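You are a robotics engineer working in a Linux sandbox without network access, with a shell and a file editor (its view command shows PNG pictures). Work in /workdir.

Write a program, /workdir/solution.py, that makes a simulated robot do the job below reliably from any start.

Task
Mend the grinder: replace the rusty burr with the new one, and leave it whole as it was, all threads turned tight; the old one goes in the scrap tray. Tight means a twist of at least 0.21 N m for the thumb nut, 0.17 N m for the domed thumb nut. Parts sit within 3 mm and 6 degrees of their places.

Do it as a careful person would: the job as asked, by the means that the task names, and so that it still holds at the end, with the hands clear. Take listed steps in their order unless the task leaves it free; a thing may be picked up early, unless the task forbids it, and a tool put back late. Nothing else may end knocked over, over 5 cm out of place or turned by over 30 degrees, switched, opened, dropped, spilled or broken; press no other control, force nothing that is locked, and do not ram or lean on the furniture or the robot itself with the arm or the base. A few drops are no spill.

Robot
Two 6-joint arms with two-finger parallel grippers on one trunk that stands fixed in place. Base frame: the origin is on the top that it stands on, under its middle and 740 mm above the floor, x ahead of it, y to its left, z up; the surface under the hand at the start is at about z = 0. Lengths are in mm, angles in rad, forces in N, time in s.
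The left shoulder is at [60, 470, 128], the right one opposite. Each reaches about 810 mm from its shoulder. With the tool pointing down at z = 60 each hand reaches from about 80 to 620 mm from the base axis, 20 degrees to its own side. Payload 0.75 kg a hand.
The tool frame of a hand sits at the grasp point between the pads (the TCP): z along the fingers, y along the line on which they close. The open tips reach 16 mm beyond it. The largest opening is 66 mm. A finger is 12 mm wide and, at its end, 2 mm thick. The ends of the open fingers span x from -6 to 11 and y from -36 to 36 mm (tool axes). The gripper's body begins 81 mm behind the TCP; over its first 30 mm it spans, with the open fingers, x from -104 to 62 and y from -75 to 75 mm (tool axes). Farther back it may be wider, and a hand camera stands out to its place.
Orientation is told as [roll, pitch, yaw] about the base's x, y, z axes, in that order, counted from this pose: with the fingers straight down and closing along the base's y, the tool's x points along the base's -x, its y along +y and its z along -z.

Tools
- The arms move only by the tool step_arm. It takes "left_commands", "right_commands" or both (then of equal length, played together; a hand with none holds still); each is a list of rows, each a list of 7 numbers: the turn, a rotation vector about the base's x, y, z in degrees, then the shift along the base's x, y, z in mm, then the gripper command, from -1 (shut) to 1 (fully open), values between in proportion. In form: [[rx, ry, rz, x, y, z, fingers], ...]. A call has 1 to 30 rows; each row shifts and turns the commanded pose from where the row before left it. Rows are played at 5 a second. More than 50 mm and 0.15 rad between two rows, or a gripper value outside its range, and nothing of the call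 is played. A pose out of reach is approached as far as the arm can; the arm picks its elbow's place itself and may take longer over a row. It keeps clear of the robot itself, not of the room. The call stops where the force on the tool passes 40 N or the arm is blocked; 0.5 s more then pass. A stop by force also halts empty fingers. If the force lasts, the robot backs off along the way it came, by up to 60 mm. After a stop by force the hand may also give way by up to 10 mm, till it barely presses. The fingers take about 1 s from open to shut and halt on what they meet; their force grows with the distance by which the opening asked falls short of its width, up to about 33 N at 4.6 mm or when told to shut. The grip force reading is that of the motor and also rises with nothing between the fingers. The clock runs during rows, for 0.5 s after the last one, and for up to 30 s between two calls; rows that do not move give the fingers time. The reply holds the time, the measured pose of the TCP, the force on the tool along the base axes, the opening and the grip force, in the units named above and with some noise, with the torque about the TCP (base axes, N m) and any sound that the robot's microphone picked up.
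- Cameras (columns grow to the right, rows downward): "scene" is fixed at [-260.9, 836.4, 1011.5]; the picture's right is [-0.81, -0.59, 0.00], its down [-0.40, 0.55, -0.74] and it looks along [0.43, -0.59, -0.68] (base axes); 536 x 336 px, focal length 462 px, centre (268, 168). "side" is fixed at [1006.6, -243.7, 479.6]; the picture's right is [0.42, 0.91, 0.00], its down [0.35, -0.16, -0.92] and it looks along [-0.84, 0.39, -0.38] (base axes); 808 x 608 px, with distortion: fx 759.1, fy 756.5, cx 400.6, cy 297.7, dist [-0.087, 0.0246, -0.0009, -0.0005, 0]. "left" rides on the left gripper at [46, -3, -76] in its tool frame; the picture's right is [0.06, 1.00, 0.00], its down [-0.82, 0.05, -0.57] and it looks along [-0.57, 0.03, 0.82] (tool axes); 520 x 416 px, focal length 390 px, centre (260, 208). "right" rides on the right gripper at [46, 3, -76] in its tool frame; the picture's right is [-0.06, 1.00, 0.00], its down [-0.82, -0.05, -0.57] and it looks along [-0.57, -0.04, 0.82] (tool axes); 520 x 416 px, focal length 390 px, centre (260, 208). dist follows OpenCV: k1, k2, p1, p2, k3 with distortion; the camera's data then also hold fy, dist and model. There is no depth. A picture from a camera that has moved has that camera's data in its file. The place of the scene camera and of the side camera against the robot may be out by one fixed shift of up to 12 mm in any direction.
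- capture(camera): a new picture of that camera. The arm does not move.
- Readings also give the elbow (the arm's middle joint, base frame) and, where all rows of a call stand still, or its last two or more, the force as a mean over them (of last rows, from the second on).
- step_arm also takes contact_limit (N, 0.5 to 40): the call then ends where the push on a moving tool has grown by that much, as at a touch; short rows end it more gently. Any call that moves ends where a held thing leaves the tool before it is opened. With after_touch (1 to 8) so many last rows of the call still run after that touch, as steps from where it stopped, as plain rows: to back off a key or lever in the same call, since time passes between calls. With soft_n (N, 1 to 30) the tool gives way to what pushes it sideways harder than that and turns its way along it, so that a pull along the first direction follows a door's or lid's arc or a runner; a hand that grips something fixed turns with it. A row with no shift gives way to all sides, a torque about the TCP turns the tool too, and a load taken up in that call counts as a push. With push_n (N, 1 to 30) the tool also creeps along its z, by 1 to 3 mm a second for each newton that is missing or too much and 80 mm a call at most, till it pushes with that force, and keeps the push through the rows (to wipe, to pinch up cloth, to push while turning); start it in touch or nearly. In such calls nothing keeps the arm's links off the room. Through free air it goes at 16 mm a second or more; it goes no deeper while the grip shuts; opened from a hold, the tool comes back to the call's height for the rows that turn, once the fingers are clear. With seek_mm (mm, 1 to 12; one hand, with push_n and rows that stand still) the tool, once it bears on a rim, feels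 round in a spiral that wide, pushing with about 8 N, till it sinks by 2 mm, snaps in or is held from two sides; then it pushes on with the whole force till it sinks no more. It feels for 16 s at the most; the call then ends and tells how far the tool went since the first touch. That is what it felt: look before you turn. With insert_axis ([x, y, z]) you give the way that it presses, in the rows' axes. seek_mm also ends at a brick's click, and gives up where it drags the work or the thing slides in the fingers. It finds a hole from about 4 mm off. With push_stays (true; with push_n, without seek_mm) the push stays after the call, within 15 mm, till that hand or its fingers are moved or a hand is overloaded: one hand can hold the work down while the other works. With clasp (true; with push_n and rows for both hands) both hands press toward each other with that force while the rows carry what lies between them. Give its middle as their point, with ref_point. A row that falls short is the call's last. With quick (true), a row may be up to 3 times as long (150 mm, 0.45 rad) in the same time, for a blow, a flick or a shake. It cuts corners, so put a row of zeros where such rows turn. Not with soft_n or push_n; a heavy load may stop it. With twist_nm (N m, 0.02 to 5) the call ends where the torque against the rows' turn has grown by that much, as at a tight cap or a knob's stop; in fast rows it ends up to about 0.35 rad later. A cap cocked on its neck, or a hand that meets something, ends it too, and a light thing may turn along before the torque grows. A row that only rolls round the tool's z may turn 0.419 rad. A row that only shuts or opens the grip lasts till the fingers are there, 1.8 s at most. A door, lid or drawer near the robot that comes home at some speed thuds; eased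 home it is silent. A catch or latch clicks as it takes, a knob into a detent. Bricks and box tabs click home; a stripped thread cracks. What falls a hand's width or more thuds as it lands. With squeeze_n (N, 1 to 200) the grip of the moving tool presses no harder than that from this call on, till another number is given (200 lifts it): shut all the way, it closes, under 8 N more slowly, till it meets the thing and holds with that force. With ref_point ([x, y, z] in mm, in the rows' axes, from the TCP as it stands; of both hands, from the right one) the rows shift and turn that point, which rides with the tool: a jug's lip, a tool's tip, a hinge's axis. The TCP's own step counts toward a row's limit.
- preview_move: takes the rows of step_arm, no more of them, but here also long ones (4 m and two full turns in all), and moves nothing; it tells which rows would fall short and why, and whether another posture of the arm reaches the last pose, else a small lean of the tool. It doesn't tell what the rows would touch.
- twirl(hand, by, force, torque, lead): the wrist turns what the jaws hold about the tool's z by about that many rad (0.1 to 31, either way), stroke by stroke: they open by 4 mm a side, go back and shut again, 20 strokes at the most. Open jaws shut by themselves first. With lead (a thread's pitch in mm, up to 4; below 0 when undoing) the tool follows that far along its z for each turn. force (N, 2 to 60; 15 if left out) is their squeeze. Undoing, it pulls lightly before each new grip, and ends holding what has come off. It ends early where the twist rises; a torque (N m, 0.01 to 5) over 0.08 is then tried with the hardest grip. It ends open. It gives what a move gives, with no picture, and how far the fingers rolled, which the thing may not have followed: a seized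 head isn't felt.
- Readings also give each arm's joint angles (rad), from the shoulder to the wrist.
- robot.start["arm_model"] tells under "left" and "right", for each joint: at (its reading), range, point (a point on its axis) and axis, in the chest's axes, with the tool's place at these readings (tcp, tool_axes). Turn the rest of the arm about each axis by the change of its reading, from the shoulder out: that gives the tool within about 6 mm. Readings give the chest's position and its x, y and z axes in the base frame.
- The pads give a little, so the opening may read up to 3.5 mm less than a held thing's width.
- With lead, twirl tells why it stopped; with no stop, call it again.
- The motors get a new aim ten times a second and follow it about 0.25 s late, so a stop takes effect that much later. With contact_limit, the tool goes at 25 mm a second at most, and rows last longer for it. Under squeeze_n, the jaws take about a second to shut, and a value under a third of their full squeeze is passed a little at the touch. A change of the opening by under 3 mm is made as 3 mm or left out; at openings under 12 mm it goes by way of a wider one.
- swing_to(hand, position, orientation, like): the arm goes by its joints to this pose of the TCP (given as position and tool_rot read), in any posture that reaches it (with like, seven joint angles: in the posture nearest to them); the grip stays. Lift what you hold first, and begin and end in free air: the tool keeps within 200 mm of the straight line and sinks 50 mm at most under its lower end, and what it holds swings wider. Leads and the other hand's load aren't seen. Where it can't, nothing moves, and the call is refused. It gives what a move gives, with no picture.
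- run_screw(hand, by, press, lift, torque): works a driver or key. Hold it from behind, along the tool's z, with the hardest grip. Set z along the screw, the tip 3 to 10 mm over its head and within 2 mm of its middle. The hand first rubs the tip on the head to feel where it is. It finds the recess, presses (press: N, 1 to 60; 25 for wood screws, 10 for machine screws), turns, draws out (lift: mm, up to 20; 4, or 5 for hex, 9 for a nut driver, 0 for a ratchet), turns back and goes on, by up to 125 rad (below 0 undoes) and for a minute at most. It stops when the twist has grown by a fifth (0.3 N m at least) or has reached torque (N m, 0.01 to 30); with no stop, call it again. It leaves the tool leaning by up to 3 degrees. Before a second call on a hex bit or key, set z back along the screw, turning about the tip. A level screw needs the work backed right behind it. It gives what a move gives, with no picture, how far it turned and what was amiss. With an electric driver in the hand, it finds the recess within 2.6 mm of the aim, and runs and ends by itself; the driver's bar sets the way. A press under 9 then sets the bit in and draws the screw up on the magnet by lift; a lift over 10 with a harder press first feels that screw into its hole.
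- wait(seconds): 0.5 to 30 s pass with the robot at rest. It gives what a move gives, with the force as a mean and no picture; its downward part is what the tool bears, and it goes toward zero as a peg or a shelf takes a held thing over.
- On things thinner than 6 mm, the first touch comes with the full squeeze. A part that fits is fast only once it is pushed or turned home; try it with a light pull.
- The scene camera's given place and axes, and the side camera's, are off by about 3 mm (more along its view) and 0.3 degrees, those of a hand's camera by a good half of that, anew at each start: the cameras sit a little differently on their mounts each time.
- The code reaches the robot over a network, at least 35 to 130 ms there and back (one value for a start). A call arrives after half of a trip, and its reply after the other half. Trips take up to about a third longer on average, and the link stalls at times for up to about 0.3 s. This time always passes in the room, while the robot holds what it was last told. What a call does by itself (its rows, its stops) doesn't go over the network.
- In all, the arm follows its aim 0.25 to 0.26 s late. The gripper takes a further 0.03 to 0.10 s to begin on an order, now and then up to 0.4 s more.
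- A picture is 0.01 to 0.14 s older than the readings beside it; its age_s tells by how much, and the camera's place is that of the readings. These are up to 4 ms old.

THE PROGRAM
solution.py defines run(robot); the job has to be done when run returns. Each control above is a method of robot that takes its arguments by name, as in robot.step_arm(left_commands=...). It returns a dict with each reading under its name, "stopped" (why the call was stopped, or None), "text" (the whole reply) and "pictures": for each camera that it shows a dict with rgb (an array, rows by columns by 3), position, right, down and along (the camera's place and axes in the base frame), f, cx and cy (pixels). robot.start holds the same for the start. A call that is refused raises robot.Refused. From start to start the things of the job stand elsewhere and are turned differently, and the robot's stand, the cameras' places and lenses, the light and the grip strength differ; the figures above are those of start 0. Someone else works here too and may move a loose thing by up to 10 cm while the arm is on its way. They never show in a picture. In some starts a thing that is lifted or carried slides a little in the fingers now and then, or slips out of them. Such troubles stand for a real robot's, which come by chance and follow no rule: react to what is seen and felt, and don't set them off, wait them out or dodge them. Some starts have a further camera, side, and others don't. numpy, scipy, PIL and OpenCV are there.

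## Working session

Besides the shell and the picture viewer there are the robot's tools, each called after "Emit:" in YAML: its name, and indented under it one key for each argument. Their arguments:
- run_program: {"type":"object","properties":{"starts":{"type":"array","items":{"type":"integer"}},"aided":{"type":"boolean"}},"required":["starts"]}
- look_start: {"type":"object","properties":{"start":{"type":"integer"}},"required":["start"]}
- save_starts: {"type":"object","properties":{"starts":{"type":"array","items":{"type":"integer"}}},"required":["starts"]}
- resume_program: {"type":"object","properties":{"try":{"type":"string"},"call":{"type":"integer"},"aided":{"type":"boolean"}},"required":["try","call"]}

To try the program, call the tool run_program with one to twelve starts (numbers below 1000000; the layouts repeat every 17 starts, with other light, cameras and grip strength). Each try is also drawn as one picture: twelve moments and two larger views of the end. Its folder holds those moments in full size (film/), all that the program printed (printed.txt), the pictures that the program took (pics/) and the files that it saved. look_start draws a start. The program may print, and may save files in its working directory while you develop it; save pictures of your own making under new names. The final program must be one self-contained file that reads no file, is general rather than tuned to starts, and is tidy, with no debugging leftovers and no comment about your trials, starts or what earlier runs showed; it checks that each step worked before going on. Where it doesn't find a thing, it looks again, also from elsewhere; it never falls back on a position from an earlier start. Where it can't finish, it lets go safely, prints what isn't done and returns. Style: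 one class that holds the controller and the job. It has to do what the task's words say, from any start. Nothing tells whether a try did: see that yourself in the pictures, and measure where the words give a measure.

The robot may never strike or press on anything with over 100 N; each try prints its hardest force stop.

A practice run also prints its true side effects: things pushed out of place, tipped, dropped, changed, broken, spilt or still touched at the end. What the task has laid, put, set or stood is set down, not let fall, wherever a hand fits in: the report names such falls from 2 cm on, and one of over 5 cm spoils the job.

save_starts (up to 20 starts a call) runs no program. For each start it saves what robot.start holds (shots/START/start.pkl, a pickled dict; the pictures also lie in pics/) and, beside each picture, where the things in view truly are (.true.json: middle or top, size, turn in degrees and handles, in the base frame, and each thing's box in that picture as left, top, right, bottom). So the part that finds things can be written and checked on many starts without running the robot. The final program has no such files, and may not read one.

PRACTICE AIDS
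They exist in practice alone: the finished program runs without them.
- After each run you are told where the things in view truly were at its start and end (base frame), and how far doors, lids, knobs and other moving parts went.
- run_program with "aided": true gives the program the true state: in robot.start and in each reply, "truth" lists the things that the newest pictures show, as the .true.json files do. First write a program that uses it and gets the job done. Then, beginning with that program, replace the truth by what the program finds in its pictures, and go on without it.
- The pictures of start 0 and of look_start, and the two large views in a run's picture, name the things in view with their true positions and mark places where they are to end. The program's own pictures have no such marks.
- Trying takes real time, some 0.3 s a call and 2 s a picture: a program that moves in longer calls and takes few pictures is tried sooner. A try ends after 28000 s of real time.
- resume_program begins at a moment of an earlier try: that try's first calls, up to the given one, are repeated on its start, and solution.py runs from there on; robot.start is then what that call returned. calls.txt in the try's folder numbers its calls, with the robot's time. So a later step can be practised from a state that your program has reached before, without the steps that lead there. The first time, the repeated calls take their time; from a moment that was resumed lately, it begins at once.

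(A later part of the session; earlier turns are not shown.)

Emit:
run_program:
  starts: [23,26,28,30,2024,3,45,53,58,61]
  aided: true

```text
start 23: the program ran to its end; ended at 2801 s after 1007 calls; force stops 0; side effects: none; picture: runs/027_start23/film.png
truly, at the start (base frame, mm): spice grinder body middle [347.0, 145.0, 92.0], turned -139.0 degrees; new burr middle [180.0, 318.0, 25.0], turned -104.0 degrees; grinding ring middle [347.0, 145.0, 100.0], turned -139.0 degrees; grinder hopper middle [347.0, 145.0, 130.0], turned -139.0 degrees; grinder crank middle [324.0, 171.0, 172.0], turned -139.0 degrees; thumb nut middle [395.0, 187.0, 122.0], turned -139.0 degrees; thumb nut middle [298.0, 103.0, 122.0], turned -139.0 degrees; domed thumb nut middle [347.0, 145.0, 176.0], turned -139.0 degrees; sumac scrap top [316.0, -154.0, 16.0], turned -91.0 degrees; grey work board middle [321.0, 95.0, 10.0], turned -91.0 degrees; red t-shirt middle [360.0, 608.0, 38.0], its own corners (two of the hem, then the upper outer ends) [[361.0, 534.0, 1.0], [347.0, 607.0, 1.0], [454.0, 661.0, 1.0], [276.0, 558.0, 1.0]], the middle of its top edge [370.0, 687.0, 7.0], 19% lying open; leaflet middle [605.0, 95.0, 133.0], turned -90.0 degrees; scrap tray middle [316.0, -154.0, 22.0], turned -91.0 degrees
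truly, at the end (base frame, mm): spice grinder body middle [346.0, 145.0, 92.0], turned -139.0 degrees; new burr middle [213.0, 262.0, 25.0], turned -104.0 degrees; grinding ring middle [346.0, 145.0, 100.0], turned -139.0 degrees; grinder hopper middle [346.0, 145.0, 130.0], turned -139.0 degrees; grinder crank middle [250.0, 36.0, 30.0], turned -151.0 degrees; thumb nut middle [395.0, 187.0, 122.0], turned -139.0 degrees; thumb nut middle [100.0, 61.0, 13.0], turned -153.0 degrees; domed thumb nut middle [356.0, 300.0, 23.0], turned 126.0 degrees; rusty burr middle [346.0, 145.0, 103.0], turned -139.0 degrees; sumac scrap top [316.0, -154.0, 16.0], turned -91.0 degrees; grey work board middle [321.0, 96.0, 10.0], turned -91.0 degrees; leaflet middle [605.0, 95.0, 133.0], turned -90.0 degrees; scrap tray middle [316.0, -154.0, 22.0], turned -91.0 degrees
Setback (take off the second nut): dropped
Setback (take off the second nut): can't find the second nut
HALT time
END steps 3 clock 2801 calls 1007 pics 413 wall 3262 cpu 516

start 26: the program ran to its end; ended at 2803 s after 1276 calls; force stops 0; side effects: sumac burr was dropped, not set down; sumac crown was dropped, not set down; sumac burr worn was dropped, not set down; sumac nut was dropped, not set down; sumac ring was dropped, not set down; picture: runs/027_start26/film.png
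truly, at the start (base frame, mm): spice grinder body middle [298.0, 31.0, 92.0], turned -51.0 degrees; new burr middle [196.0, 327.0, 25.0], turned 6.0 degrees; grinding ring middle [298.0, 31.0, 100.0], turned -51.0 degrees; grinder hopper middle [298.0, 31.0, 130.0], turned -51.0 degrees; grinder crank middle [271.0, 9.0, 172.0], turned -51.0 degrees; thumb nut middle [258.0, 80.0, 122.0], turned -51.0 degrees; thumb nut middle [339.0, -19.0, 122.0], turned -51.0 degrees; domed thumb nut middle [298.0, 31.0, 176.0], turned -50.0 degrees; rusty burr middle [298.0, 31.0, 103.0], turned -51.0 degrees; sumac scrap top [335.0, -170.0, 16.0], turned -90.0 degrees; scrap tray middle [335.0, -170.0, 22.0], turned -90.0 degrees; grey work board middle [335.0, 80.0, 10.0], turned -90.0 degrees; leaflet middle [607.0, 105.0, 133.0], turned -90.0 degrees
truly, at the end (base frame, mm): spice grinder body middle [295.0, 27.0, 92.0], turned -55.0 degrees; new burr middle [295.0, 27.0, 103.0], turned -24.0 degrees; grinding ring middle [295.0, 26.0, 100.0], turned -54.0 degrees; grinder hopper middle [296.0, 27.0, 130.0], turned -55.0 degrees; grinder crank middle [266.0, 6.0, 169.0], turned -55.0 degrees; thumb nut middle [258.0, 79.0, 122.0], turned 138.0 degrees; thumb nut middle [332.0, -25.0, 122.0], turned -176.0 degrees; domed thumb nut middle [295.0, 27.0, 178.0], turned -20.0 degrees; rusty burr middle [336.0, -167.0, 29.0], turned -54.0 degrees; sumac scrap top [335.0, -170.0, 16.0], turned -90.0 degrees; grey work board middle [335.0, 80.0, 10.0], turned -90.0 degrees; scrap tray middle [335.0, -170.0, 22.0], turned -90.0 degrees; leaflet middle [607.0, 105.0, 133.0], turned -90.0 degrees
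Setback (take off the domed nut): dropped
Setback (take off the crank): dropped
Setback (take off the hopper): dropped
Setback (take off the ring): dropped
Setback (put the rusty burr in the tray): dropped
Setback (put on the new burr): dropped
Setback (put on the ring): dropped
Setback (put on the hopper): dropped
Setback (put on the first nut): dropped
Setback (put on the second nut): dropped
Setback (put on the domed nut): dropped
HALT time
END steps 14 clock 2803 calls 1276 pics 403 wall 4083 cpu 352

start 28: the program ran to its end; ended at 2463 s after 1021 calls; force stops 0; side effects: none; picture: runs/027_start28/film.png
truly, at the start (base frame, mm): spice grinder body middle [263.0, 46.0, 92.0], turned -94.0 degrees; new burr middle [182.0, 284.0, 25.0], turned -96.0 degrees; grinding ring middle [263.0, 46.0, 100.0], turned -94.0 degrees; grinder hopper middle [263.0, 46.0, 130.0], turned -94.0 degrees; grinder crank middle [228.0, 48.0, 172.0], turned -94.0 degrees; thumb nut middle [267.0, 110.0, 122.0], turned -94.0 degrees; thumb nut middle [259.0, -18.0, 122.0], turned -94.0 degrees; domed thumb nut middle [263.0, 46.0, 176.0], turned -93.0 degrees; rusty burr middle [263.0, 46.0, 103.0], turned -94.0 degrees; sumac scrap top [335.0, -170.0, 16.0], turned -90.0 degrees; scrap tray middle [335.0, -170.0, 22.0], turned -90.0 degrees; grey work board middle [335.0, 80.0, 10.0], turned -90.0 degrees; leaflet middle [605.0, 95.0, 133.0], turned -90.0 degrees
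truly, at the end (base frame, mm): spice grinder body middle [262.0, 47.0, 92.0], turned -94.0 degrees; new burr middle [383.0, 40.0, 25.0], turned 148.0 degrees; grinding ring middle [498.0, 23.0, 37.0], turned 2.0 degrees; grinder hopper middle [446.0, 191.0, 32.0], turned -89.0 degrees; grinder crank middle [355.0, 166.0, 30.0], turned -121.0 degrees; thumb nut middle [242.0, 243.0, 21.0], turned -116.0 degrees; thumb nut middle [365.0, -69.0, 21.0], turned -33.0 degrees; domed thumb nut middle [412.0, 76.0, 23.0], turned 150.0 degrees; rusty burr middle [335.0, -169.0, 29.0], turned -119.0 degrees; sumac scrap top [335.0, -170.0, 16.0], turned -90.0 degrees; red t-shirt middle [360.0, 608.0, 38.0], its own corners (two of the hem, then the upper outer ends) [[361.0, 534.0, 1.0], [347.0, 607.0, 1.0], [454.0, 661.0, 1.0], [276.0, 558.0, 1.0]], the middle of its top edge [370.0, 687.0, 7.0], 19% lying open; scrap tray middle [335.0, -170.0, 22.0], turned -90.0 degrees
Setback (take off the first nut): dropped
Setback (take off the hopper): dropped
Setback (put on the new burr): dropped
Setback (put on the new burr): left hand out of reach, approached as far as the arm can
Setback (put on the ring): dropped
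Setback (put on the ring): the ring has left the fingers
Setback (put on the ring): the ring has left the fingers
Setback (put on the ring): the fingers have missed the ring
Setback (put on the ring): the ring has shifted in the fingers
Setback (put on the ring): the fingers have missed the ring
Not done: put on the ring; put on the hopper; put on the first nut; put on the second nut; put on the crank; put on the domed nut; square up the crank; check the work
END steps 12 clock 2462 calls 1021 pics 355 wall 3386 cpu 430

start 30: the program ran to its end; ended at 2803 s after 1105 calls; force stops 0; side effects: sumac hopper was dropped, not set down; sumac crown was dropped, not set down; sumac ring was dropped, not set down; sumac crank was dropped, not set down; picture: runs/027_start30/film.png
truly, at the start (base frame, mm): spice grinder body middle [370.0, 167.0, 92.0], turned -99.0 degrees; new burr middle [218.0, 253.0, 25.0], turned 37.0 degrees; grinding ring middle [370.0, 167.0, 100.0], turned -99.0 degrees; grinder hopper middle [370.0, 167.0, 130.0], turned -99.0 degrees; grinder crank middle [335.0, 172.0, 172.0], turned -99.0 degrees; thumb nut middle [380.0, 230.0, 122.0], turned -99.0 degrees; thumb nut middle [360.0, 103.0, 122.0], turned -99.0 degrees; domed thumb nut middle [370.0, 167.0, 176.0], turned -99.0 degrees; rusty burr middle [370.0, 167.0, 103.0], turned -99.0 degrees; sumac scrap top [315.0, -250.0, 16.0], turned -92.0 degrees; grey work board middle [323.0, 0.0, 10.0], turned -92.0 degrees; scrap tray middle [315.0, -250.0, 22.0], turned -92.0 degrees; leaflet middle [605.0, 95.0, 133.0], turned -90.0 degrees
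truly, at the end (base frame, mm): spice grinder body middle [367.0, 153.0, 92.0], turned -85.0 degrees; new burr middle [218.0, 253.0, 25.0], turned 37.0 degrees; grinding ring middle [495.0, 619.0, 10.0], turned 117.0 degrees; grinder hopper middle [316.0, -12.0, 32.0], turned -180.0 degrees; grinder crank middle [345.0, 314.0, 30.0], turned -111.0 degrees; thumb nut middle [262.0, 291.0, 21.0], turned -62.0 degrees; thumb nut middle [256.0, 51.0, 21.0], turned 85.0 degrees; domed thumb nut middle [217.0, 111.0, 23.0], turned 98.0 degrees; rusty burr middle [368.0, 153.0, 103.0], turned -87.0 degrees; sumac scrap top [315.0, -250.0, 16.0], turned -92.0 degrees; leaflet middle [605.0, 95.0, 133.0], turned -90.0 degrees; grey work board middle [323.0, 0.0, 10.0], turned -92.0 degrees; scrap tray middle [315.0, -250.0, 22.0], turned -92.0 degrees; red t-shirt middle [362.0, 610.0, 36.0], its own corners (two of the hem, then the upper outer ends) [[361.0, 534.0, 1.0], [347.0, 607.0, 1.0], [454.0, 661.0, 1.0], [276.0, 558.0, 1.0]], the middle of its top edge [370.0, 687.0, 7.0], 19% lying open
Setback (take off the domed nut): dropped
Setback (take off the crank): dropped
Setback (take off the second nut): dropped
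Setback (take off the second nut): stopped in row 10 (left hand): the held thing left the tool; the commanded pose is now the measured one
Setback (take off the second nut): stopped in row 11 (left hand): the held thing left the tool; the commanded pose is now the measured one
Setback (take off the hopper): dropped
Setback (take off the ring): dropped
Setback (take off the ring): the ring isn't where it was
HALT time
END steps 6 clock 2803 calls 1105 pics 421 wall 3581 cpu 541

start 2024: the program ran to its end; ended at 2205 s after 1220 calls; force stops 0; side effects: none; picture: runs/027_start2024/film.png
truly, at the start (base frame, mm): spice grinder body middle [397.0, 36.0, 92.0], turned -82.0 degrees; new burr middle [211.0, 161.0, 25.0], turned 47.0 degrees; grinding ring middle [397.0, 36.0, 100.0], turned -82.0 degrees; grinder hopper middle [397.0, 36.0, 130.0], turned -82.0 degrees; grinder crank middle [362.0, 31.0, 172.0], turned -82.0 degrees; thumb nut middle [389.0, 99.0, 122.0], turned -82.0 degrees; thumb nut middle [405.0, -28.0, 122.0], turned -82.0 degrees; domed thumb nut middle [397.0, 36.0, 176.0], turned -82.0 degrees; rusty burr middle [397.0, 36.0, 103.0], turned -82.0 degrees; sumac scrap top [335.0, -170.0, 16.0], turned -90.0 degrees; scrap tray middle [335.0, -170.0, 22.0], turned -90.0 degrees; grey work board middle [335.0, 80.0, 10.0], turned -90.0 degrees; leaflet middle [605.0, 95.0, 133.0], turned -90.0 degrees
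truly, at the end (base frame, mm): spice grinder body middle [392.0, 34.0, 92.0], turned -84.0 degrees; new burr middle [391.0, 34.0, 103.0], turned 54.0 degrees; grinding ring middle [391.0, 35.0, 100.0], turned -84.0 degrees; grinder hopper middle [391.0, 34.0, 130.0], turned -84.0 degrees; grinder crank middle [357.0, 31.0, 172.0], turned -84.0 degrees; thumb nut middle [385.0, 98.0, 122.0], turned 43.0 degrees; thumb nut middle [399.0, -29.0, 122.0], turned 12.0 degrees; domed thumb nut middle [392.0, 34.0, 176.0], turned 64.0 degrees; rusty burr middle [337.0, -169.0, 29.0], turned -89.0 degrees; sumac scrap top [335.0, -170.0, 16.0], turned -90.0 degrees; red t-shirt middle [361.0, 608.0, 38.0], its own corners (two of the hem, then the upper outer ends) [[361.0, 534.0, 1.0], [347.0, 607.0, 1.0], [454.0, 661.0, 1.0], [276.0, 558.0, 1.0]], the middle of its top edge [370.0, 687.0, 7.0], 19% lying open; scrap tray middle [335.0, -170.0, 22.0], turned -90.0 degrees
The grinder is mended.
END steps 19 clock 2205 calls 1220 pics 347 wall 3745 cpu 133

start 3: the program ran to its end; ended at 1966 s after 1063 calls; force stops 0; side effects: none; picture: runs/027_start3/film.png
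truly, at the start (base frame, mm): spice grinder body middle [366.0, 74.0, 92.0], turned -75.0 degrees; new burr middle [275.0, 225.0, 25.0], turned -144.0 degrees; grinding ring middle [366.0, 74.0, 100.0], turned -75.0 degrees; grinder hopper middle [366.0, 74.0, 130.0], turned -75.0 degrees; grinder crank middle [332.0, 65.0, 172.0], turned -75.0 degrees; thumb nut middle [350.0, 136.0, 122.0], turned -75.0 degrees; thumb nut middle [383.0, 12.0, 122.0], turned -75.0 degrees; domed thumb nut middle [366.0, 74.0, 176.0], turned -75.0 degrees; rusty burr middle [366.0, 74.0, 103.0], turned -75.0 degrees; sumac scrap top [314.0, -201.0, 16.0], turned -91.0 degrees; scrap tray middle [314.0, -201.0, 22.0], turned -91.0 degrees; grey work board middle [317.0, 49.0, 10.0], turned -91.0 degrees; leaflet middle [607.0, 90.0, 133.0], turned -90.0 degrees
truly, at the end (base frame, mm): spice grinder body middle [361.0, 73.0, 92.0], turned -77.0 degrees; new burr middle [360.0, 74.0, 103.0], turned -132.0 degrees; grinding ring middle [361.0, 73.0, 100.0], turned -77.0 degrees; grinder hopper middle [361.0, 74.0, 130.0], turned -77.0 degrees; grinder crank middle [327.0, 65.0, 172.0], turned -77.0 degrees; thumb nut middle [347.0, 136.0, 122.0], turned -61.0 degrees; thumb nut middle [375.0, 11.0, 122.0], turned 78.0 degrees; domed thumb nut middle [361.0, 73.0, 176.0], turned -22.0 degrees; rusty burr middle [317.0, -202.0, 29.0], turned -78.0 degrees; sumac scrap top [314.0, -201.0, 16.0], turned -91.0 degrees; scrap tray middle [314.0, -201.0, 22.0], turned -91.0 degrees
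The grinder is mended.
END steps 19 clock 1966 calls 1063 pics 315 wall 3466 cpu 112

start 45: the program ran to its end; ended at 2071 s after 1062 calls; force stops 1, the hardest at 40 N; side effects: none; picture: runs/027_start45/film.png
truly, at the start (base frame, mm): spice grinder body middle [263.0, 46.0, 92.0], turned -94.0 degrees; new burr middle [182.0, 284.0, 25.0], turned -96.0 degrees; grinding ring middle [263.0, 46.0, 100.0], turned -94.0 degrees; grinder hopper middle [263.0, 46.0, 130.0], turned -94.0 degrees; grinder crank middle [228.0, 48.0, 172.0], turned -94.0 degrees; thumb nut middle [267.0, 110.0, 122.0], turned -94.0 degrees; thumb nut middle [259.0, -18.0, 122.0], turned -94.0 degrees; domed thumb nut middle [263.0, 46.0, 176.0], turned -93.0 degrees; rusty burr middle [263.0, 46.0, 103.0], turned -94.0 degrees; sumac scrap top [335.0, -170.0, 16.0], turned -90.0 degrees; grey work board middle [335.0, 80.0, 10.0], turned -90.0 degrees; scrap tray middle [335.0, -170.0, 22.0], turned -90.0 degrees; leaflet middle [605.0, 95.0, 133.0], turned -90.0 degrees
truly, at the end (base frame, mm): spice grinder body middle [262.0, 45.0, 92.0], turned -93.0 degrees; new burr middle [262.0, 44.0, 103.0], turned -103.0 degrees; grinding ring middle [262.0, 44.0, 100.0], turned -63.0 degrees; grinder hopper middle [262.0, 44.0, 130.0], turned -93.0 degrees; grinder crank middle [227.0, 48.0, 172.0], turned -96.0 degrees; thumb nut middle [266.0, 109.0, 122.0], turned 147.0 degrees; thumb nut middle [259.0, -19.0, 122.0], turned -5.0 degrees; domed thumb nut middle [262.0, 45.0, 176.0], turned -29.0 degrees; rusty burr middle [335.0, -172.0, 29.0], turned -121.0 degrees; sumac scrap top [335.0, -170.0, 16.0], turned -90.0 degrees; red t-shirt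 middle [360.0, 608.0, 38.0], its own corners (two of the hem, then the upper outer ends) [[361.0, 534.0, 1.0], [347.0, 607.0, 1.0], [454.0, 661.0, 1.0], [276.0, 558.0, 1.0]], the middle of its top edge [370.0, 687.0, 7.0], 19% lying open; scrap tray middle [335.0, -170.0, 22.0], turned -90.0 degrees
Setback (put on the first nut): stopped in row 7 (left hand): the force on the tool passed its limit at 40 N (the readings are from after the stop); the commanded pose is now the measured one
Setback (put on the first nut): stopped in row 6 (left hand): the held thing left the tool; the commanded pose is now the measured one
Setback (put on the second nut): stopped in row 10 (right hand): the held thing left the tool; the commanded pose is now the measured one
The grinder is mended.
END steps 19 clock 2071 calls 1062 pics 329 wall 3517 cpu 170

start 53: the program ran to its end; ended at 1938 s after 1052 calls; force stops 0; side effects: none; picture: runs/027_start53/film.png
truly, at the start (base frame, mm): spice grinder body middle [343.0, 104.0, 92.0], turned -133.0 degrees; new burr middle [280.0, 281.0, 25.0], turned -171.0 degrees; grinding ring middle [343.0, 104.0, 100.0], turned -133.0 degrees; grinder hopper middle [343.0, 104.0, 130.0], turned -133.0 degrees; grinder crank middle [317.0, 128.0, 172.0], turned -133.0 degrees; thumb nut middle [387.0, 151.0, 122.0], turned -133.0 degrees; thumb nut middle [299.0, 57.0, 122.0], turned -133.0 degrees; domed thumb nut middle [343.0, 104.0, 176.0], turned -133.0 degrees; rusty burr middle [343.0, 104.0, 103.0], turned -133.0 degrees; sumac scrap top [313.0, -191.0, 16.0], turned -92.0 degrees; scrap tray middle [313.0, -191.0, 22.0], turned -92.0 degrees; grey work board middle [321.0, 59.0, 10.0], turned -92.0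 degrees; leaflet middle [605.0, 45.0, 133.0], turned -90.0 degrees; red t-shirt middle [361.0, 558.0, 38.0], its own corners (two of the hem, then the upper outer ends) [[361.0, 484.0, 1.0], [347.0, 557.0, 1.0], [454.0, 611.0, 1.0], [276.0, 508.0, 1.0]], the middle of its top edge [370.0, 637.0, 7.0], 19% lying open
truly, at the end (base frame, mm): spice grinder body middle [338.0, 108.0, 92.0], turned -134.0 degrees; new burr middle [338.0, 108.0, 103.0], turned 173.0 degrees; grinding ring middle [338.0, 108.0, 100.0], turned 134.0 degrees; grinder hopper middle [338.0, 108.0, 130.0], turned -134.0 degrees; grinder crank middle [313.0, 132.0, 172.0], turned -135.0 degrees; thumb nut middle [383.0, 154.0, 122.0], turned -111.0 degrees; thumb nut middle [294.0, 62.0, 122.0], turned 111.0 degrees; domed thumb nut middle [338.0, 108.0, 176.0], turned -72.0 degrees; rusty burr middle [316.0, -188.0, 29.0], turned 148.0 degrees; sumac scrap top [313.0, -191.0, 16.0], turned -92.0 degrees; red t-shirt middle [361.0, 558.0, 38.0], its own corners (two of the hem, then the upper outer ends) [[361.0, 484.0, 1.0], [347.0, 557.0, 1.0], [454.0, 611.0, 1.0], [276.0, 508.0, 1.0]], the middle of its top edge [370.0, 637.0, 7.0], 19% lying open; scrap tray middle [313.0, -191.0, 22.0], turned -92.0 degrees
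The grinder is mended.
END steps 19 clock 1938 calls 1052 pics 308 wall 3565 cpu 118

start 58: the program ran to its end; ended at 1777 s after 928 calls; force stops 0; side effects: none; picture: runs/027_start58/film.png
truly, at the start (base frame, mm): spice grinder body middle [354.0, 105.0, 92.0], turned -80.0 degrees; new burr middle [213.0, 138.0, 25.0], turned -26.0 degrees; grinding ring middle [354.0, 105.0, 100.0], turned -80.0 degrees; grinder hopper middle [354.0, 105.0, 130.0], turned -80.0 degrees; grinder crank middle [320.0, 99.0, 172.0], turned -80.0 degrees; thumb nut middle [344.0, 168.0, 122.0], turned -80.0 degrees; thumb nut middle [365.0, 42.0, 122.0], turned -80.0 degrees; domed thumb nut middle [354.0, 105.0, 176.0], turned -80.0 degrees; rusty burr middle [354.0, 105.0, 103.0], turned -80.0 degrees; sumac scrap top [312.0, -249.0, 16.0], turned -90.0 degrees; grey work board middle [312.0, 1.0, 10.0], turned -90.0 degrees; scrap tray middle [312.0, -249.0, 22.0], turned -90.0 degrees; leaflet middle [583.0, 32.0, 133.0], turned -90.0 degrees
truly, at the end (base frame, mm): spice grinder body middle [353.0, 106.0, 92.0], turned -81.0 degrees; new burr middle [353.0, 106.0, 103.0], turned -46.0 degrees; grinding ring middle [353.0, 105.0, 100.0], turned -128.0 degrees; grinder hopper middle [352.0, 105.0, 130.0], turned -81.0 degrees; grinder crank middle [318.0, 102.0, 172.0], turned -84.0 degrees; thumb nut middle [343.0, 169.0, 122.0], turned -21.0 degrees; thumb nut middle [363.0, 43.0, 122.0], turned 92.0 degrees; domed thumb nut middle [353.0, 106.0, 176.0], turned -44.0 degrees; rusty burr middle [315.0, -246.0, 29.0], turned -121.0 degrees; sumac scrap top [313.0, -249.0, 16.0], turned -90.0 degrees; red t-shirt middle [361.0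, 508.0, 38.0], its own corners (two of the hem, then the upper outer ends) [[361.0, 434.0, 1.0], [347.0, 507.0, 1.0], [454.0, 561.0, 1.0], [276.0, 458.0, 1.0]], the middle of its top edge [370.0, 587.0, 7.0], 19% lying open; scrap tray middle [313.0, -249.0, 22.0], turned -90.0 degrees
Setback (put on the first nut): the first nut isn't where it was
The grinder is mended.
END steps 19 clock 1777 calls 928 pics 284 wall 3128 cpu 108

start 61: the program ran to its end; ended at 576 s after 268 calls; force stops 4, the hardest at 41 N; side effects: sumac box is still touched; sumac hopper is still touched; picture: runs/027_start61/film.png
truly, at the start (base frame, mm): spice grinder body middle [322.0, -34.0, 92.0], turned -88.0 degrees; new burr middle [163.0, 209.0, 25.0], turned -18.0 degrees; grinding ring middle [322.0, -34.0, 100.0], turned -88.0 degrees; grinder hopper middle [322.0, -34.0, 130.0], turned -88.0 degrees; grinder crank middle [287.0, -35.0, 172.0], turned -88.0 degrees; thumb nut middle [320.0, 30.0, 122.0], turned -88.0 degrees; thumb nut middle [324.0, -98.0, 122.0], turned -88.0 degrees; domed thumb nut middle [322.0, -34.0, 176.0], turned -88.0 degrees; rusty burr middle [322.0, -34.0, 103.0], turned -88.0 degrees; sumac scrap top [324.0, -264.0, 16.0], turned -88.0 degrees; scrap tray middle [324.0, -264.0, 22.0], turned -88.0 degrees; red t-shirt middle [360.0, 508.0, 38.0], its own corners (two of the hem, then the upper outer ends) [[361.0, 434.0, 1.0], [347.0, 507.0, 1.0], [454.0, 561.0, 1.0], [276.0, 458.0, 1.0]], the middle of its top edge [370.0, 587.0, 7.0], 19% lying open; grey work board middle [316.0, -14.0, 10.0], turned -88.0 degrees; leaflet middle [605.0, -5.0, 133.0], turned -90.0 degrees
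truly, at the end (base frame, mm): spice grinder body middle [323.0, -35.0, 92.0], turned -89.0 degrees; new burr middle [163.0, 209.0, 25.0], turned -18.0 degrees; grinding ring middle [323.0, -35.0, 100.0], turned -89.0 degrees; grinder hopper middle [323.0, -35.0, 130.0], turned -89.0 degrees; grinder crank middle [204.0, -3.0, 30.0], turned 0.0 degrees; thumb nut middle [322.0, 29.0, 122.0], turned -89.0 degrees; domed thumb nut middle [210.0, -109.0, 23.0], turned -168.0 degrees; sumac scrap top [324.0, -264.0, 16.0], turned -88.0 degrees; scrap tray middle [324.0, -264.0, 22.0], turned -88.0 degrees; grey work board middle [316.0, -14.0, 10.0], turned -88.0 degrees; red t-shirt middle [360.0, 508.0, 38.0], its own corners (two of the hem, then the upper outer ends) [[361.0, 434.0, 1.0], [347.0, 507.0, 1.0], [454.0, 561.0, 1.0], [276.0, 458.0, 1.0]], the middle of its top edge [370.0, 587.0, 7.0], 19% lying open; leaflet middle [605.0, -5.0, 133.0], turned -90.0 degrees
Setback (take off the second nut): stopped in row 14 (right hand): the held thing left the tool; the commanded pose is now the measured one
Setback (take off the second nut): the hand has met something
Setback (take off the second nut): stopped in row 10 (right hand): the force on the tool passed its limit at 41 N (the readings are from after the stop); the commanded pose is now the measured one
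Setback (take off the second nut): stopped in row 10 (right hand): the force on the tool passed its limit at 40 N (the readings are from after the stop); the commanded pose is now the measured one
Setback (take off the second nut): stopped in row 10 (right hand): the force on the tool passed its limit at 40 N (the readings are from after the stop); the commanded pose is now the measured one
Setback (take off the second nut): stopped in row 10 (right hand): the force on the tool passed its limit at 40 N (the readings are from after the stop); the commanded pose is now the measured one
HALT setbacks
END steps 3 clock 576 calls 268 pics 76 wall 1109 cpu 60
```

```bash
cd /workdir; n=$(grep -n "SETBACK" runs/027_start61/log.txt | head -1 | cut -d: -f1); sed -n "$((n-32)),$((n+75))p" runs/027_start61/log.txt | cut -c1-215
```

```text
 433.6  . r6 [324.9 -97.2 140.7] y38 l1 F[0.9 0.0 -1.5] T0.02 w37.3 
 433.6  #63 r arm[0.2 1.8 -1.3][2.6 0.2 3.3] board:65/0.91 body:154/0.60 ring:13/0.42 hopper:103/0.65 second_nut:131/0.90  ERR body[-0.3 1.5 0.0] y0.9; second nut[1.0 1.7 -0.5] t0/0
 435.1  . r1 [324.6 -97.6 140.9] y38 l1 F[-2.3 -5.8 0.7] T0.04 w26.9 {'squeeze_n': 200.0} 
 437.0  . r6 [325.3 -97.5 140.9] y147 l1 F[3.8 4.2 2.9] T-0.07 w26.7 
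 439.8  . r6 [324.5 -96.7 140.7] y39 l1 F[-0.9 -0.8 -1.7] T0.00 w36.8 
 439.8  > settle(right, [325.0 -97.4 142.2])
 439.8   #64 r arm[0.2 1.8 -1.2][2.7 0.1 3.2] board:63/0.91 body:154/0.59 ring:12/0.53 hopper:106/0.73 second_nut:131/0.89  ERR body[-0.5 1.5 0.0] y1.2; second nut[1.2 1.7 -1.3] t0/0
 442.4   . r8 [324.7 -98.1 141.3] y37 l0 F[-1.7 -2.8 -2.4] T-0.01 w36.8  miss[-0.3 -0.7 -0.9][0.0 0.1 -0.3]
 443.4  . r1 [323.9 -97.7 141.4] y37 l0 F[-5.3 -7.0 -2.4] T0.03 w25.5 {'squeeze_n': 200.0} 
 445.2  . r6 [326.5 -98.2 141.5] y146 l0 F[2.9 1.8 -0.5] T-0.03 w25.3 
 447.2  . r6 [325.3 -98.2 141.8] y38 l0 F[-1.6 -1.8 -1.1] T-0.02 w37.3 
 447.2  #65 r arm[0.2 1.8 -1.4][2.9 0.1 3.3] board:66/0.91 body:156/0.56 ring:11/0.47 hopper:98/0.73 second_nut:131/0.85  ERR body[-0.4 1.5 0.0] y1.2; second nut[1.3 1.6 -1.1] t0/0
 448.6  . r1 [324.6 -97.9 141.9] y38 l0 F[-0.4 -0.1 -0.4] T0.02 w26.5 {'squeeze_n': 200.0} 
 450.6  . r6 [327.5 -98.4 142.4] y148 l1 F[1.9 1.7 -0.5] T-0.06 w25.3 
 452.6  . r6 [324.9 -97.8 142.6] y38 l0 F[-0.8 -1.8 -1.0] T-0.01 w37.3 
 452.6  #66 r arm[0.1 1.8 -1.5][2.9 0.2 3.4] board:66/0.90 body:153/0.55 ring:13/0.47 hopper:100/0.67 second_nut:130/0.85  ERR body[-0.5 1.6 0.0] y1.3; second nut[1.3 1.8 -1.0] t0/0
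 454.0  . r1 [324.6 -97.5 142.5] y38 l0 F[0.7 1.5 0.3] T0.03 w26.9 {'squeeze_n': 200.0} 
 455.9  . r6 [325.7 -97.9 142.5] y147 l0 F[3.5 4.3 3.4] T-0.06 w26.9 
 455.9  > comes_free(right)
 458.1   . r8 [325.0 -97.4 146.8] y147 l1 F[-0.1 -0.2 -2.5] T0.02 w26.9  miss[-0.7 0.5 -1.2][0.0 -0.2 0.0]
 460.5   . r9 [325.5 -98.0 156.6] y147 l1 F[-2.7 -5.0 -4.9] T0.01 w26.9  miss[-0.2 -0.1 0.1][-0.1 -0.1 -0.2]
 460.5  < comes_free = True
 460.5  > follow(_, body)
 460.5   match body n=1 reach 4 0.2s: 0.51[322.1 -30.9 92.0]
 460.5   match body n=11 reach 64 0.5s: 0.51[322.1 -30.9 92.0] 0.42[321.7 -31.6 92.0] 0.32[321.5 -30.3 92.0]
 460.5 < unscrew = right
 460.5 > set_down(right, second nut, _)
 460.5  > travel(right, [252.2 -166.4 66.2])
 460.5   > go_home(left)
 460.5   #67 r arm[0.2 0.4 -3.6][2.7 0.2 3.1] board:50/0.16 body:165/0.53 ring:21/0.78 hopper:49/0.37 second_nut:108/0.94 crank:102/0.69  ERR body[-0.2 1.1 0.0] y1.3; crank[0.3 3.9 -0.4] y-0.3 t0/0; second nut[0.9 1
 466.5   fix_aim [-0.8 -1.0 0.1] T-0.02  ["right joints allow a turn about the tool's z of: [3.316, -2.618]", 'heard: thud', 'stopped in row 14 (right hand): the held thing left the tool; the commanded pose is now t
 466.5   . r27 [254.2 -164.6 193.7] y85 l3 F[0.4 1.1 -2.5] T-0.04 w0.0 
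 466.5   !! SETBACK stopped in row 14 (right hand): the held thing left the tool; the commanded pose is now the measured one
 466.5 > recover()
 466.5  > put_away(right)
 466.5  > lower_away(right)
 466.5   > forget(second nut)
 466.5  > back_off(right)
 467.4   . r1 [254.3 -164.6 193.8] y85 l3 F[2.9 2.7 -0.6] T-0.01 w0.0 
 470.2   . r11 [253.7 -164.8 212.2] y85 l2 F[1.9 4.4 2.2] T-0.02 w0.0  miss[-0.5 -0.2 3.5][0.2 -0.3 -0.0]
 472.4   . r8 [253.4 -165.4 227.2] y85 l2 F[-3.5 -3.8 -4.3] T-0.02 w0.0  miss[-0.8 -0.9 3.5][0.3 -0.1 -0.1]
 472.4 > search(second nut, [254.1 -164.2 178.0])
 472.4  > forget(second nut)
 472.4  > view_of([260.0 -180.0 12.0], 320, 0)
 472.4   > travel(right, [220.7 -237.0 233.6], 66.00)
 472.4    > go_home(left)
 475.9    . r14 [220.1 -238.1 238.8] y56 l1 F[2.0 1.7 1.3] T0.02 w66.0  miss[-0.6 -1.1 5.2][0.6 -0.2 0.1]
 475.9   > follow(_, body)
 475.9    match body n=1 reach 4 0.6s: 0.27[323.1 -27.4 92.0]
 475.9    match body n=11 reach 64 0.2s: 0.53[323.3 -20.8 92.0] 0.52[323.3 -20.8 92.0] 0.42[324.8 -18.6 92.0]
 475.9  match second nut n=252 reach 44 1.0s: 0.56[328.5 -129.5 25.5] 0.53[328.0 -128.8 25.5] 0.50[327.3 -129.3 25.5]
 475.9  match second nut n=60 reach 6 0.1s: 0.58[328.0 -128.8 25.5] 0.57[327.3 -129.3 25.5] 0.56[328.5 -129.5 25.5]
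 475.9  > examine(second nut, [328.0 -128.8 25.5], 0.66)
 475.9   > view_of([328.0 -128.8 25.5], 175.77, 0)
 475.9    > travel(right, [330.3 -145.9 113.0], 66.00)
 475.9     > go_home(left)
 475.9     #68 r arm[0.3 -1.3 -1.9][1.7 0.3 2.8] inn[0.7 -2.2 1.6 -1.0 0.2 -0.3] board:94/0.78 tray:83/0.57 body:189/0.66 ring:20/0.54 hopper:191/0.72 first_nut:34/0.56 domed_nut:22/0.41  ERR body[1.0 7.3 0.0] y0.3
 482.6     . r17 [328.5 -146.9 106.6] y98 l1 F[-1.6 -1.5 -1.6] T-0.01 w66.0  miss[-1.8 -1.0 -6.4][-0.7 0.3 0.1]
 482.6    > follow(_, body)
 482.6     match body n=1 reach 4 0.5s: 0.30[322.6 -30.2 92.0]
 482.6     match body n=11 reach 64 0.2s: 0.47[322.2 -34.8 92.0] 0.28[320.0 -36.1 92.0] 0.24[325.2 -35.7 92.0]
 482.6   match second nut n=146 reach 44 0.7s: 0.54[330.0 -134.7 25.5] 0.38[325.1 -136.6 25.5] 0.31[331.6 -134.6 27.5]
 482.6   match second nut n=60 reach 6 0.2s: 0.54[330.1 -135.6 25.5] 0.40[326.0 -138.3 25.5] 0.31[328.4 -137.3 22.0]
 482.6   match second nut n=2 reach 4 0.0s: 0.13[324.6 -96.2 122.4] 0.11[324.8 -98.8 128.4]
 482.6   > forget(second nut)
 482.6   > forget(second nut)
 482.6   > forget(second nut)
 482.6   > forget(second nut)
 482.6   > forget(second nut)
 482.6   > forget(second nut)
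 482.6   > forget(second nut)
 482.6   > forget(second nut)
 482.6   > forget(second nut)
 482.6   > view_of([330.2 -136.0 26.7], 175.77, 1.10)
 482.6    > travel(right, [337.2 -151.8 114.2], 66.00)
 482.6     > go_home(left)
 482.6     #69 r arm[1.3 -0.8 1.4][0.8 0.0 1.5] inn[0.5 1.0 3.5 -0.9 -0.3 -1.1] board:41/0.64 body:238/0.64 ring:38/0.52 hopper:101/0.67 crank:62/0.85 second_nut:78/0.25  ERR body[1.4 1.1 0.0] y0.2; crank[1.1 3.2 -0
 488.2     . r12 [337.1 -151.1 115.1] y114 l0 F[2.9 4.1 0.3] T-0.04 w66.0  miss[-0.1 0.7 1.0][0.0 0.0 -0.1]
 488.2   match second nut n=146 reach 44 0.8s: 0.52[329.9 -135.5 25.5] 0.43[325.4 -138.1 25.5] 0.34[328.1 -138.1 23.6]
 488.2   match second nut n=60 reach 6 0.2s: 0.53[329.9 -135.5 25.5] 0.41[325.4 -138.1 25.5] 0.33[326.6 -136.7 22.0]
 488.2   match second nut n=2 reach 4 0.0s: 0.10[327.0 -99.5 122.4] 0.08[325.9 -99.8 128.4]
 488.2   > forget(second nut)
 488.2   > forget(second nut)
 488.2   > forget(second nut)
 488.2   > forget(second nut)
 488.2   > forget(second nut)
 488.2   > forget(second nut)
 488.2   > forget(second nut)
 488.2   > forget(second nut)
 488.2   > forget(second nut)
 488.2   > forget(second nut)
 488.2   > forget(second nut)
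 488.2   > forget(second nut)
 488.2   > forget(second nut)
 488.2   > forget(second nut)
 488.2   > forget(second nut)
 488.2   > forget(second nut)
 488.2   > forget(second nut)
 488.2   > view_of([330.2 -136.4 27.5], 175.77, -1.10)
 488.2    > travel(right, [332.3 -153.6 115.0], 66.00)
 488.2     > go_home(left)
 488.2     #70 r arm[1.3 -1.1 1.7][0.8 -0.1 1.3] board:47/0.90 body:198/0.60 ring:36/0.45 hopper:97/0.52 crank:90/0.79 second_nut:85/0.15  ERR body[1.2 0.9 0.0] y0.1; crank[1.1 3.3 -0.4] y-0.4 t0/0
 494.6     . r12 [332.7 -153.4 115.3] y97 l0 F[2.0 4.3 0.0] T0.01 w66.0  miss[0.5 0.2 0.3][-0.1 0.1 0.1]
 494.6   match second nut n=146 reach 44 0.8s: 0.54[330.1 -135.5 25.5] 0.38[325.0 -137.6 25.5] 0.31[331.8 -135.4 27.5]
 494.6   match second nut n=60 reach 6 0.2s: 0.55[330.1 -135.5 25.5] 0.41[325.0 -137.6 25.5] 0.32[331.8 -135.4 27.5]
 494.6   match second nut n=2 reach 4 0.0s: 0.16[324.6 -96.0 122.4] 0.12[324.6 -96.1 128.4]
 494.6   > forget(second nut)
 494.6   > forget(second nut)
```

```bash
cd /workdir && ls && wc -l p*.py core.py && grep -v forget runs/027_start61/log.txt | awk '{ if ($1+0 >= 480 || 1) print }' | wc -l
```

```text
__pycache__
build.sh
core.py
dev
e.sh
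l.sh
m.sh
mont.py
old
p1_geom.py
p2_shapes.py
p3_models.py
p4_pics.py
p5_arm.py
p6_see.py
p7_find.py
p8_plan.py
p9_job.py
pics
runs
shots
solution.py
start0
v
   107 p1_geom.py
   169 p2_shapes.py
    88 p3_models.py
   102 p4_pics.py
   275 p5_arm.py
   255 p6_see.py
   260 p7_find.py
   196 p8_plan.py
   521 p9_job.py
  1973 core.py
  3946 total
530
```

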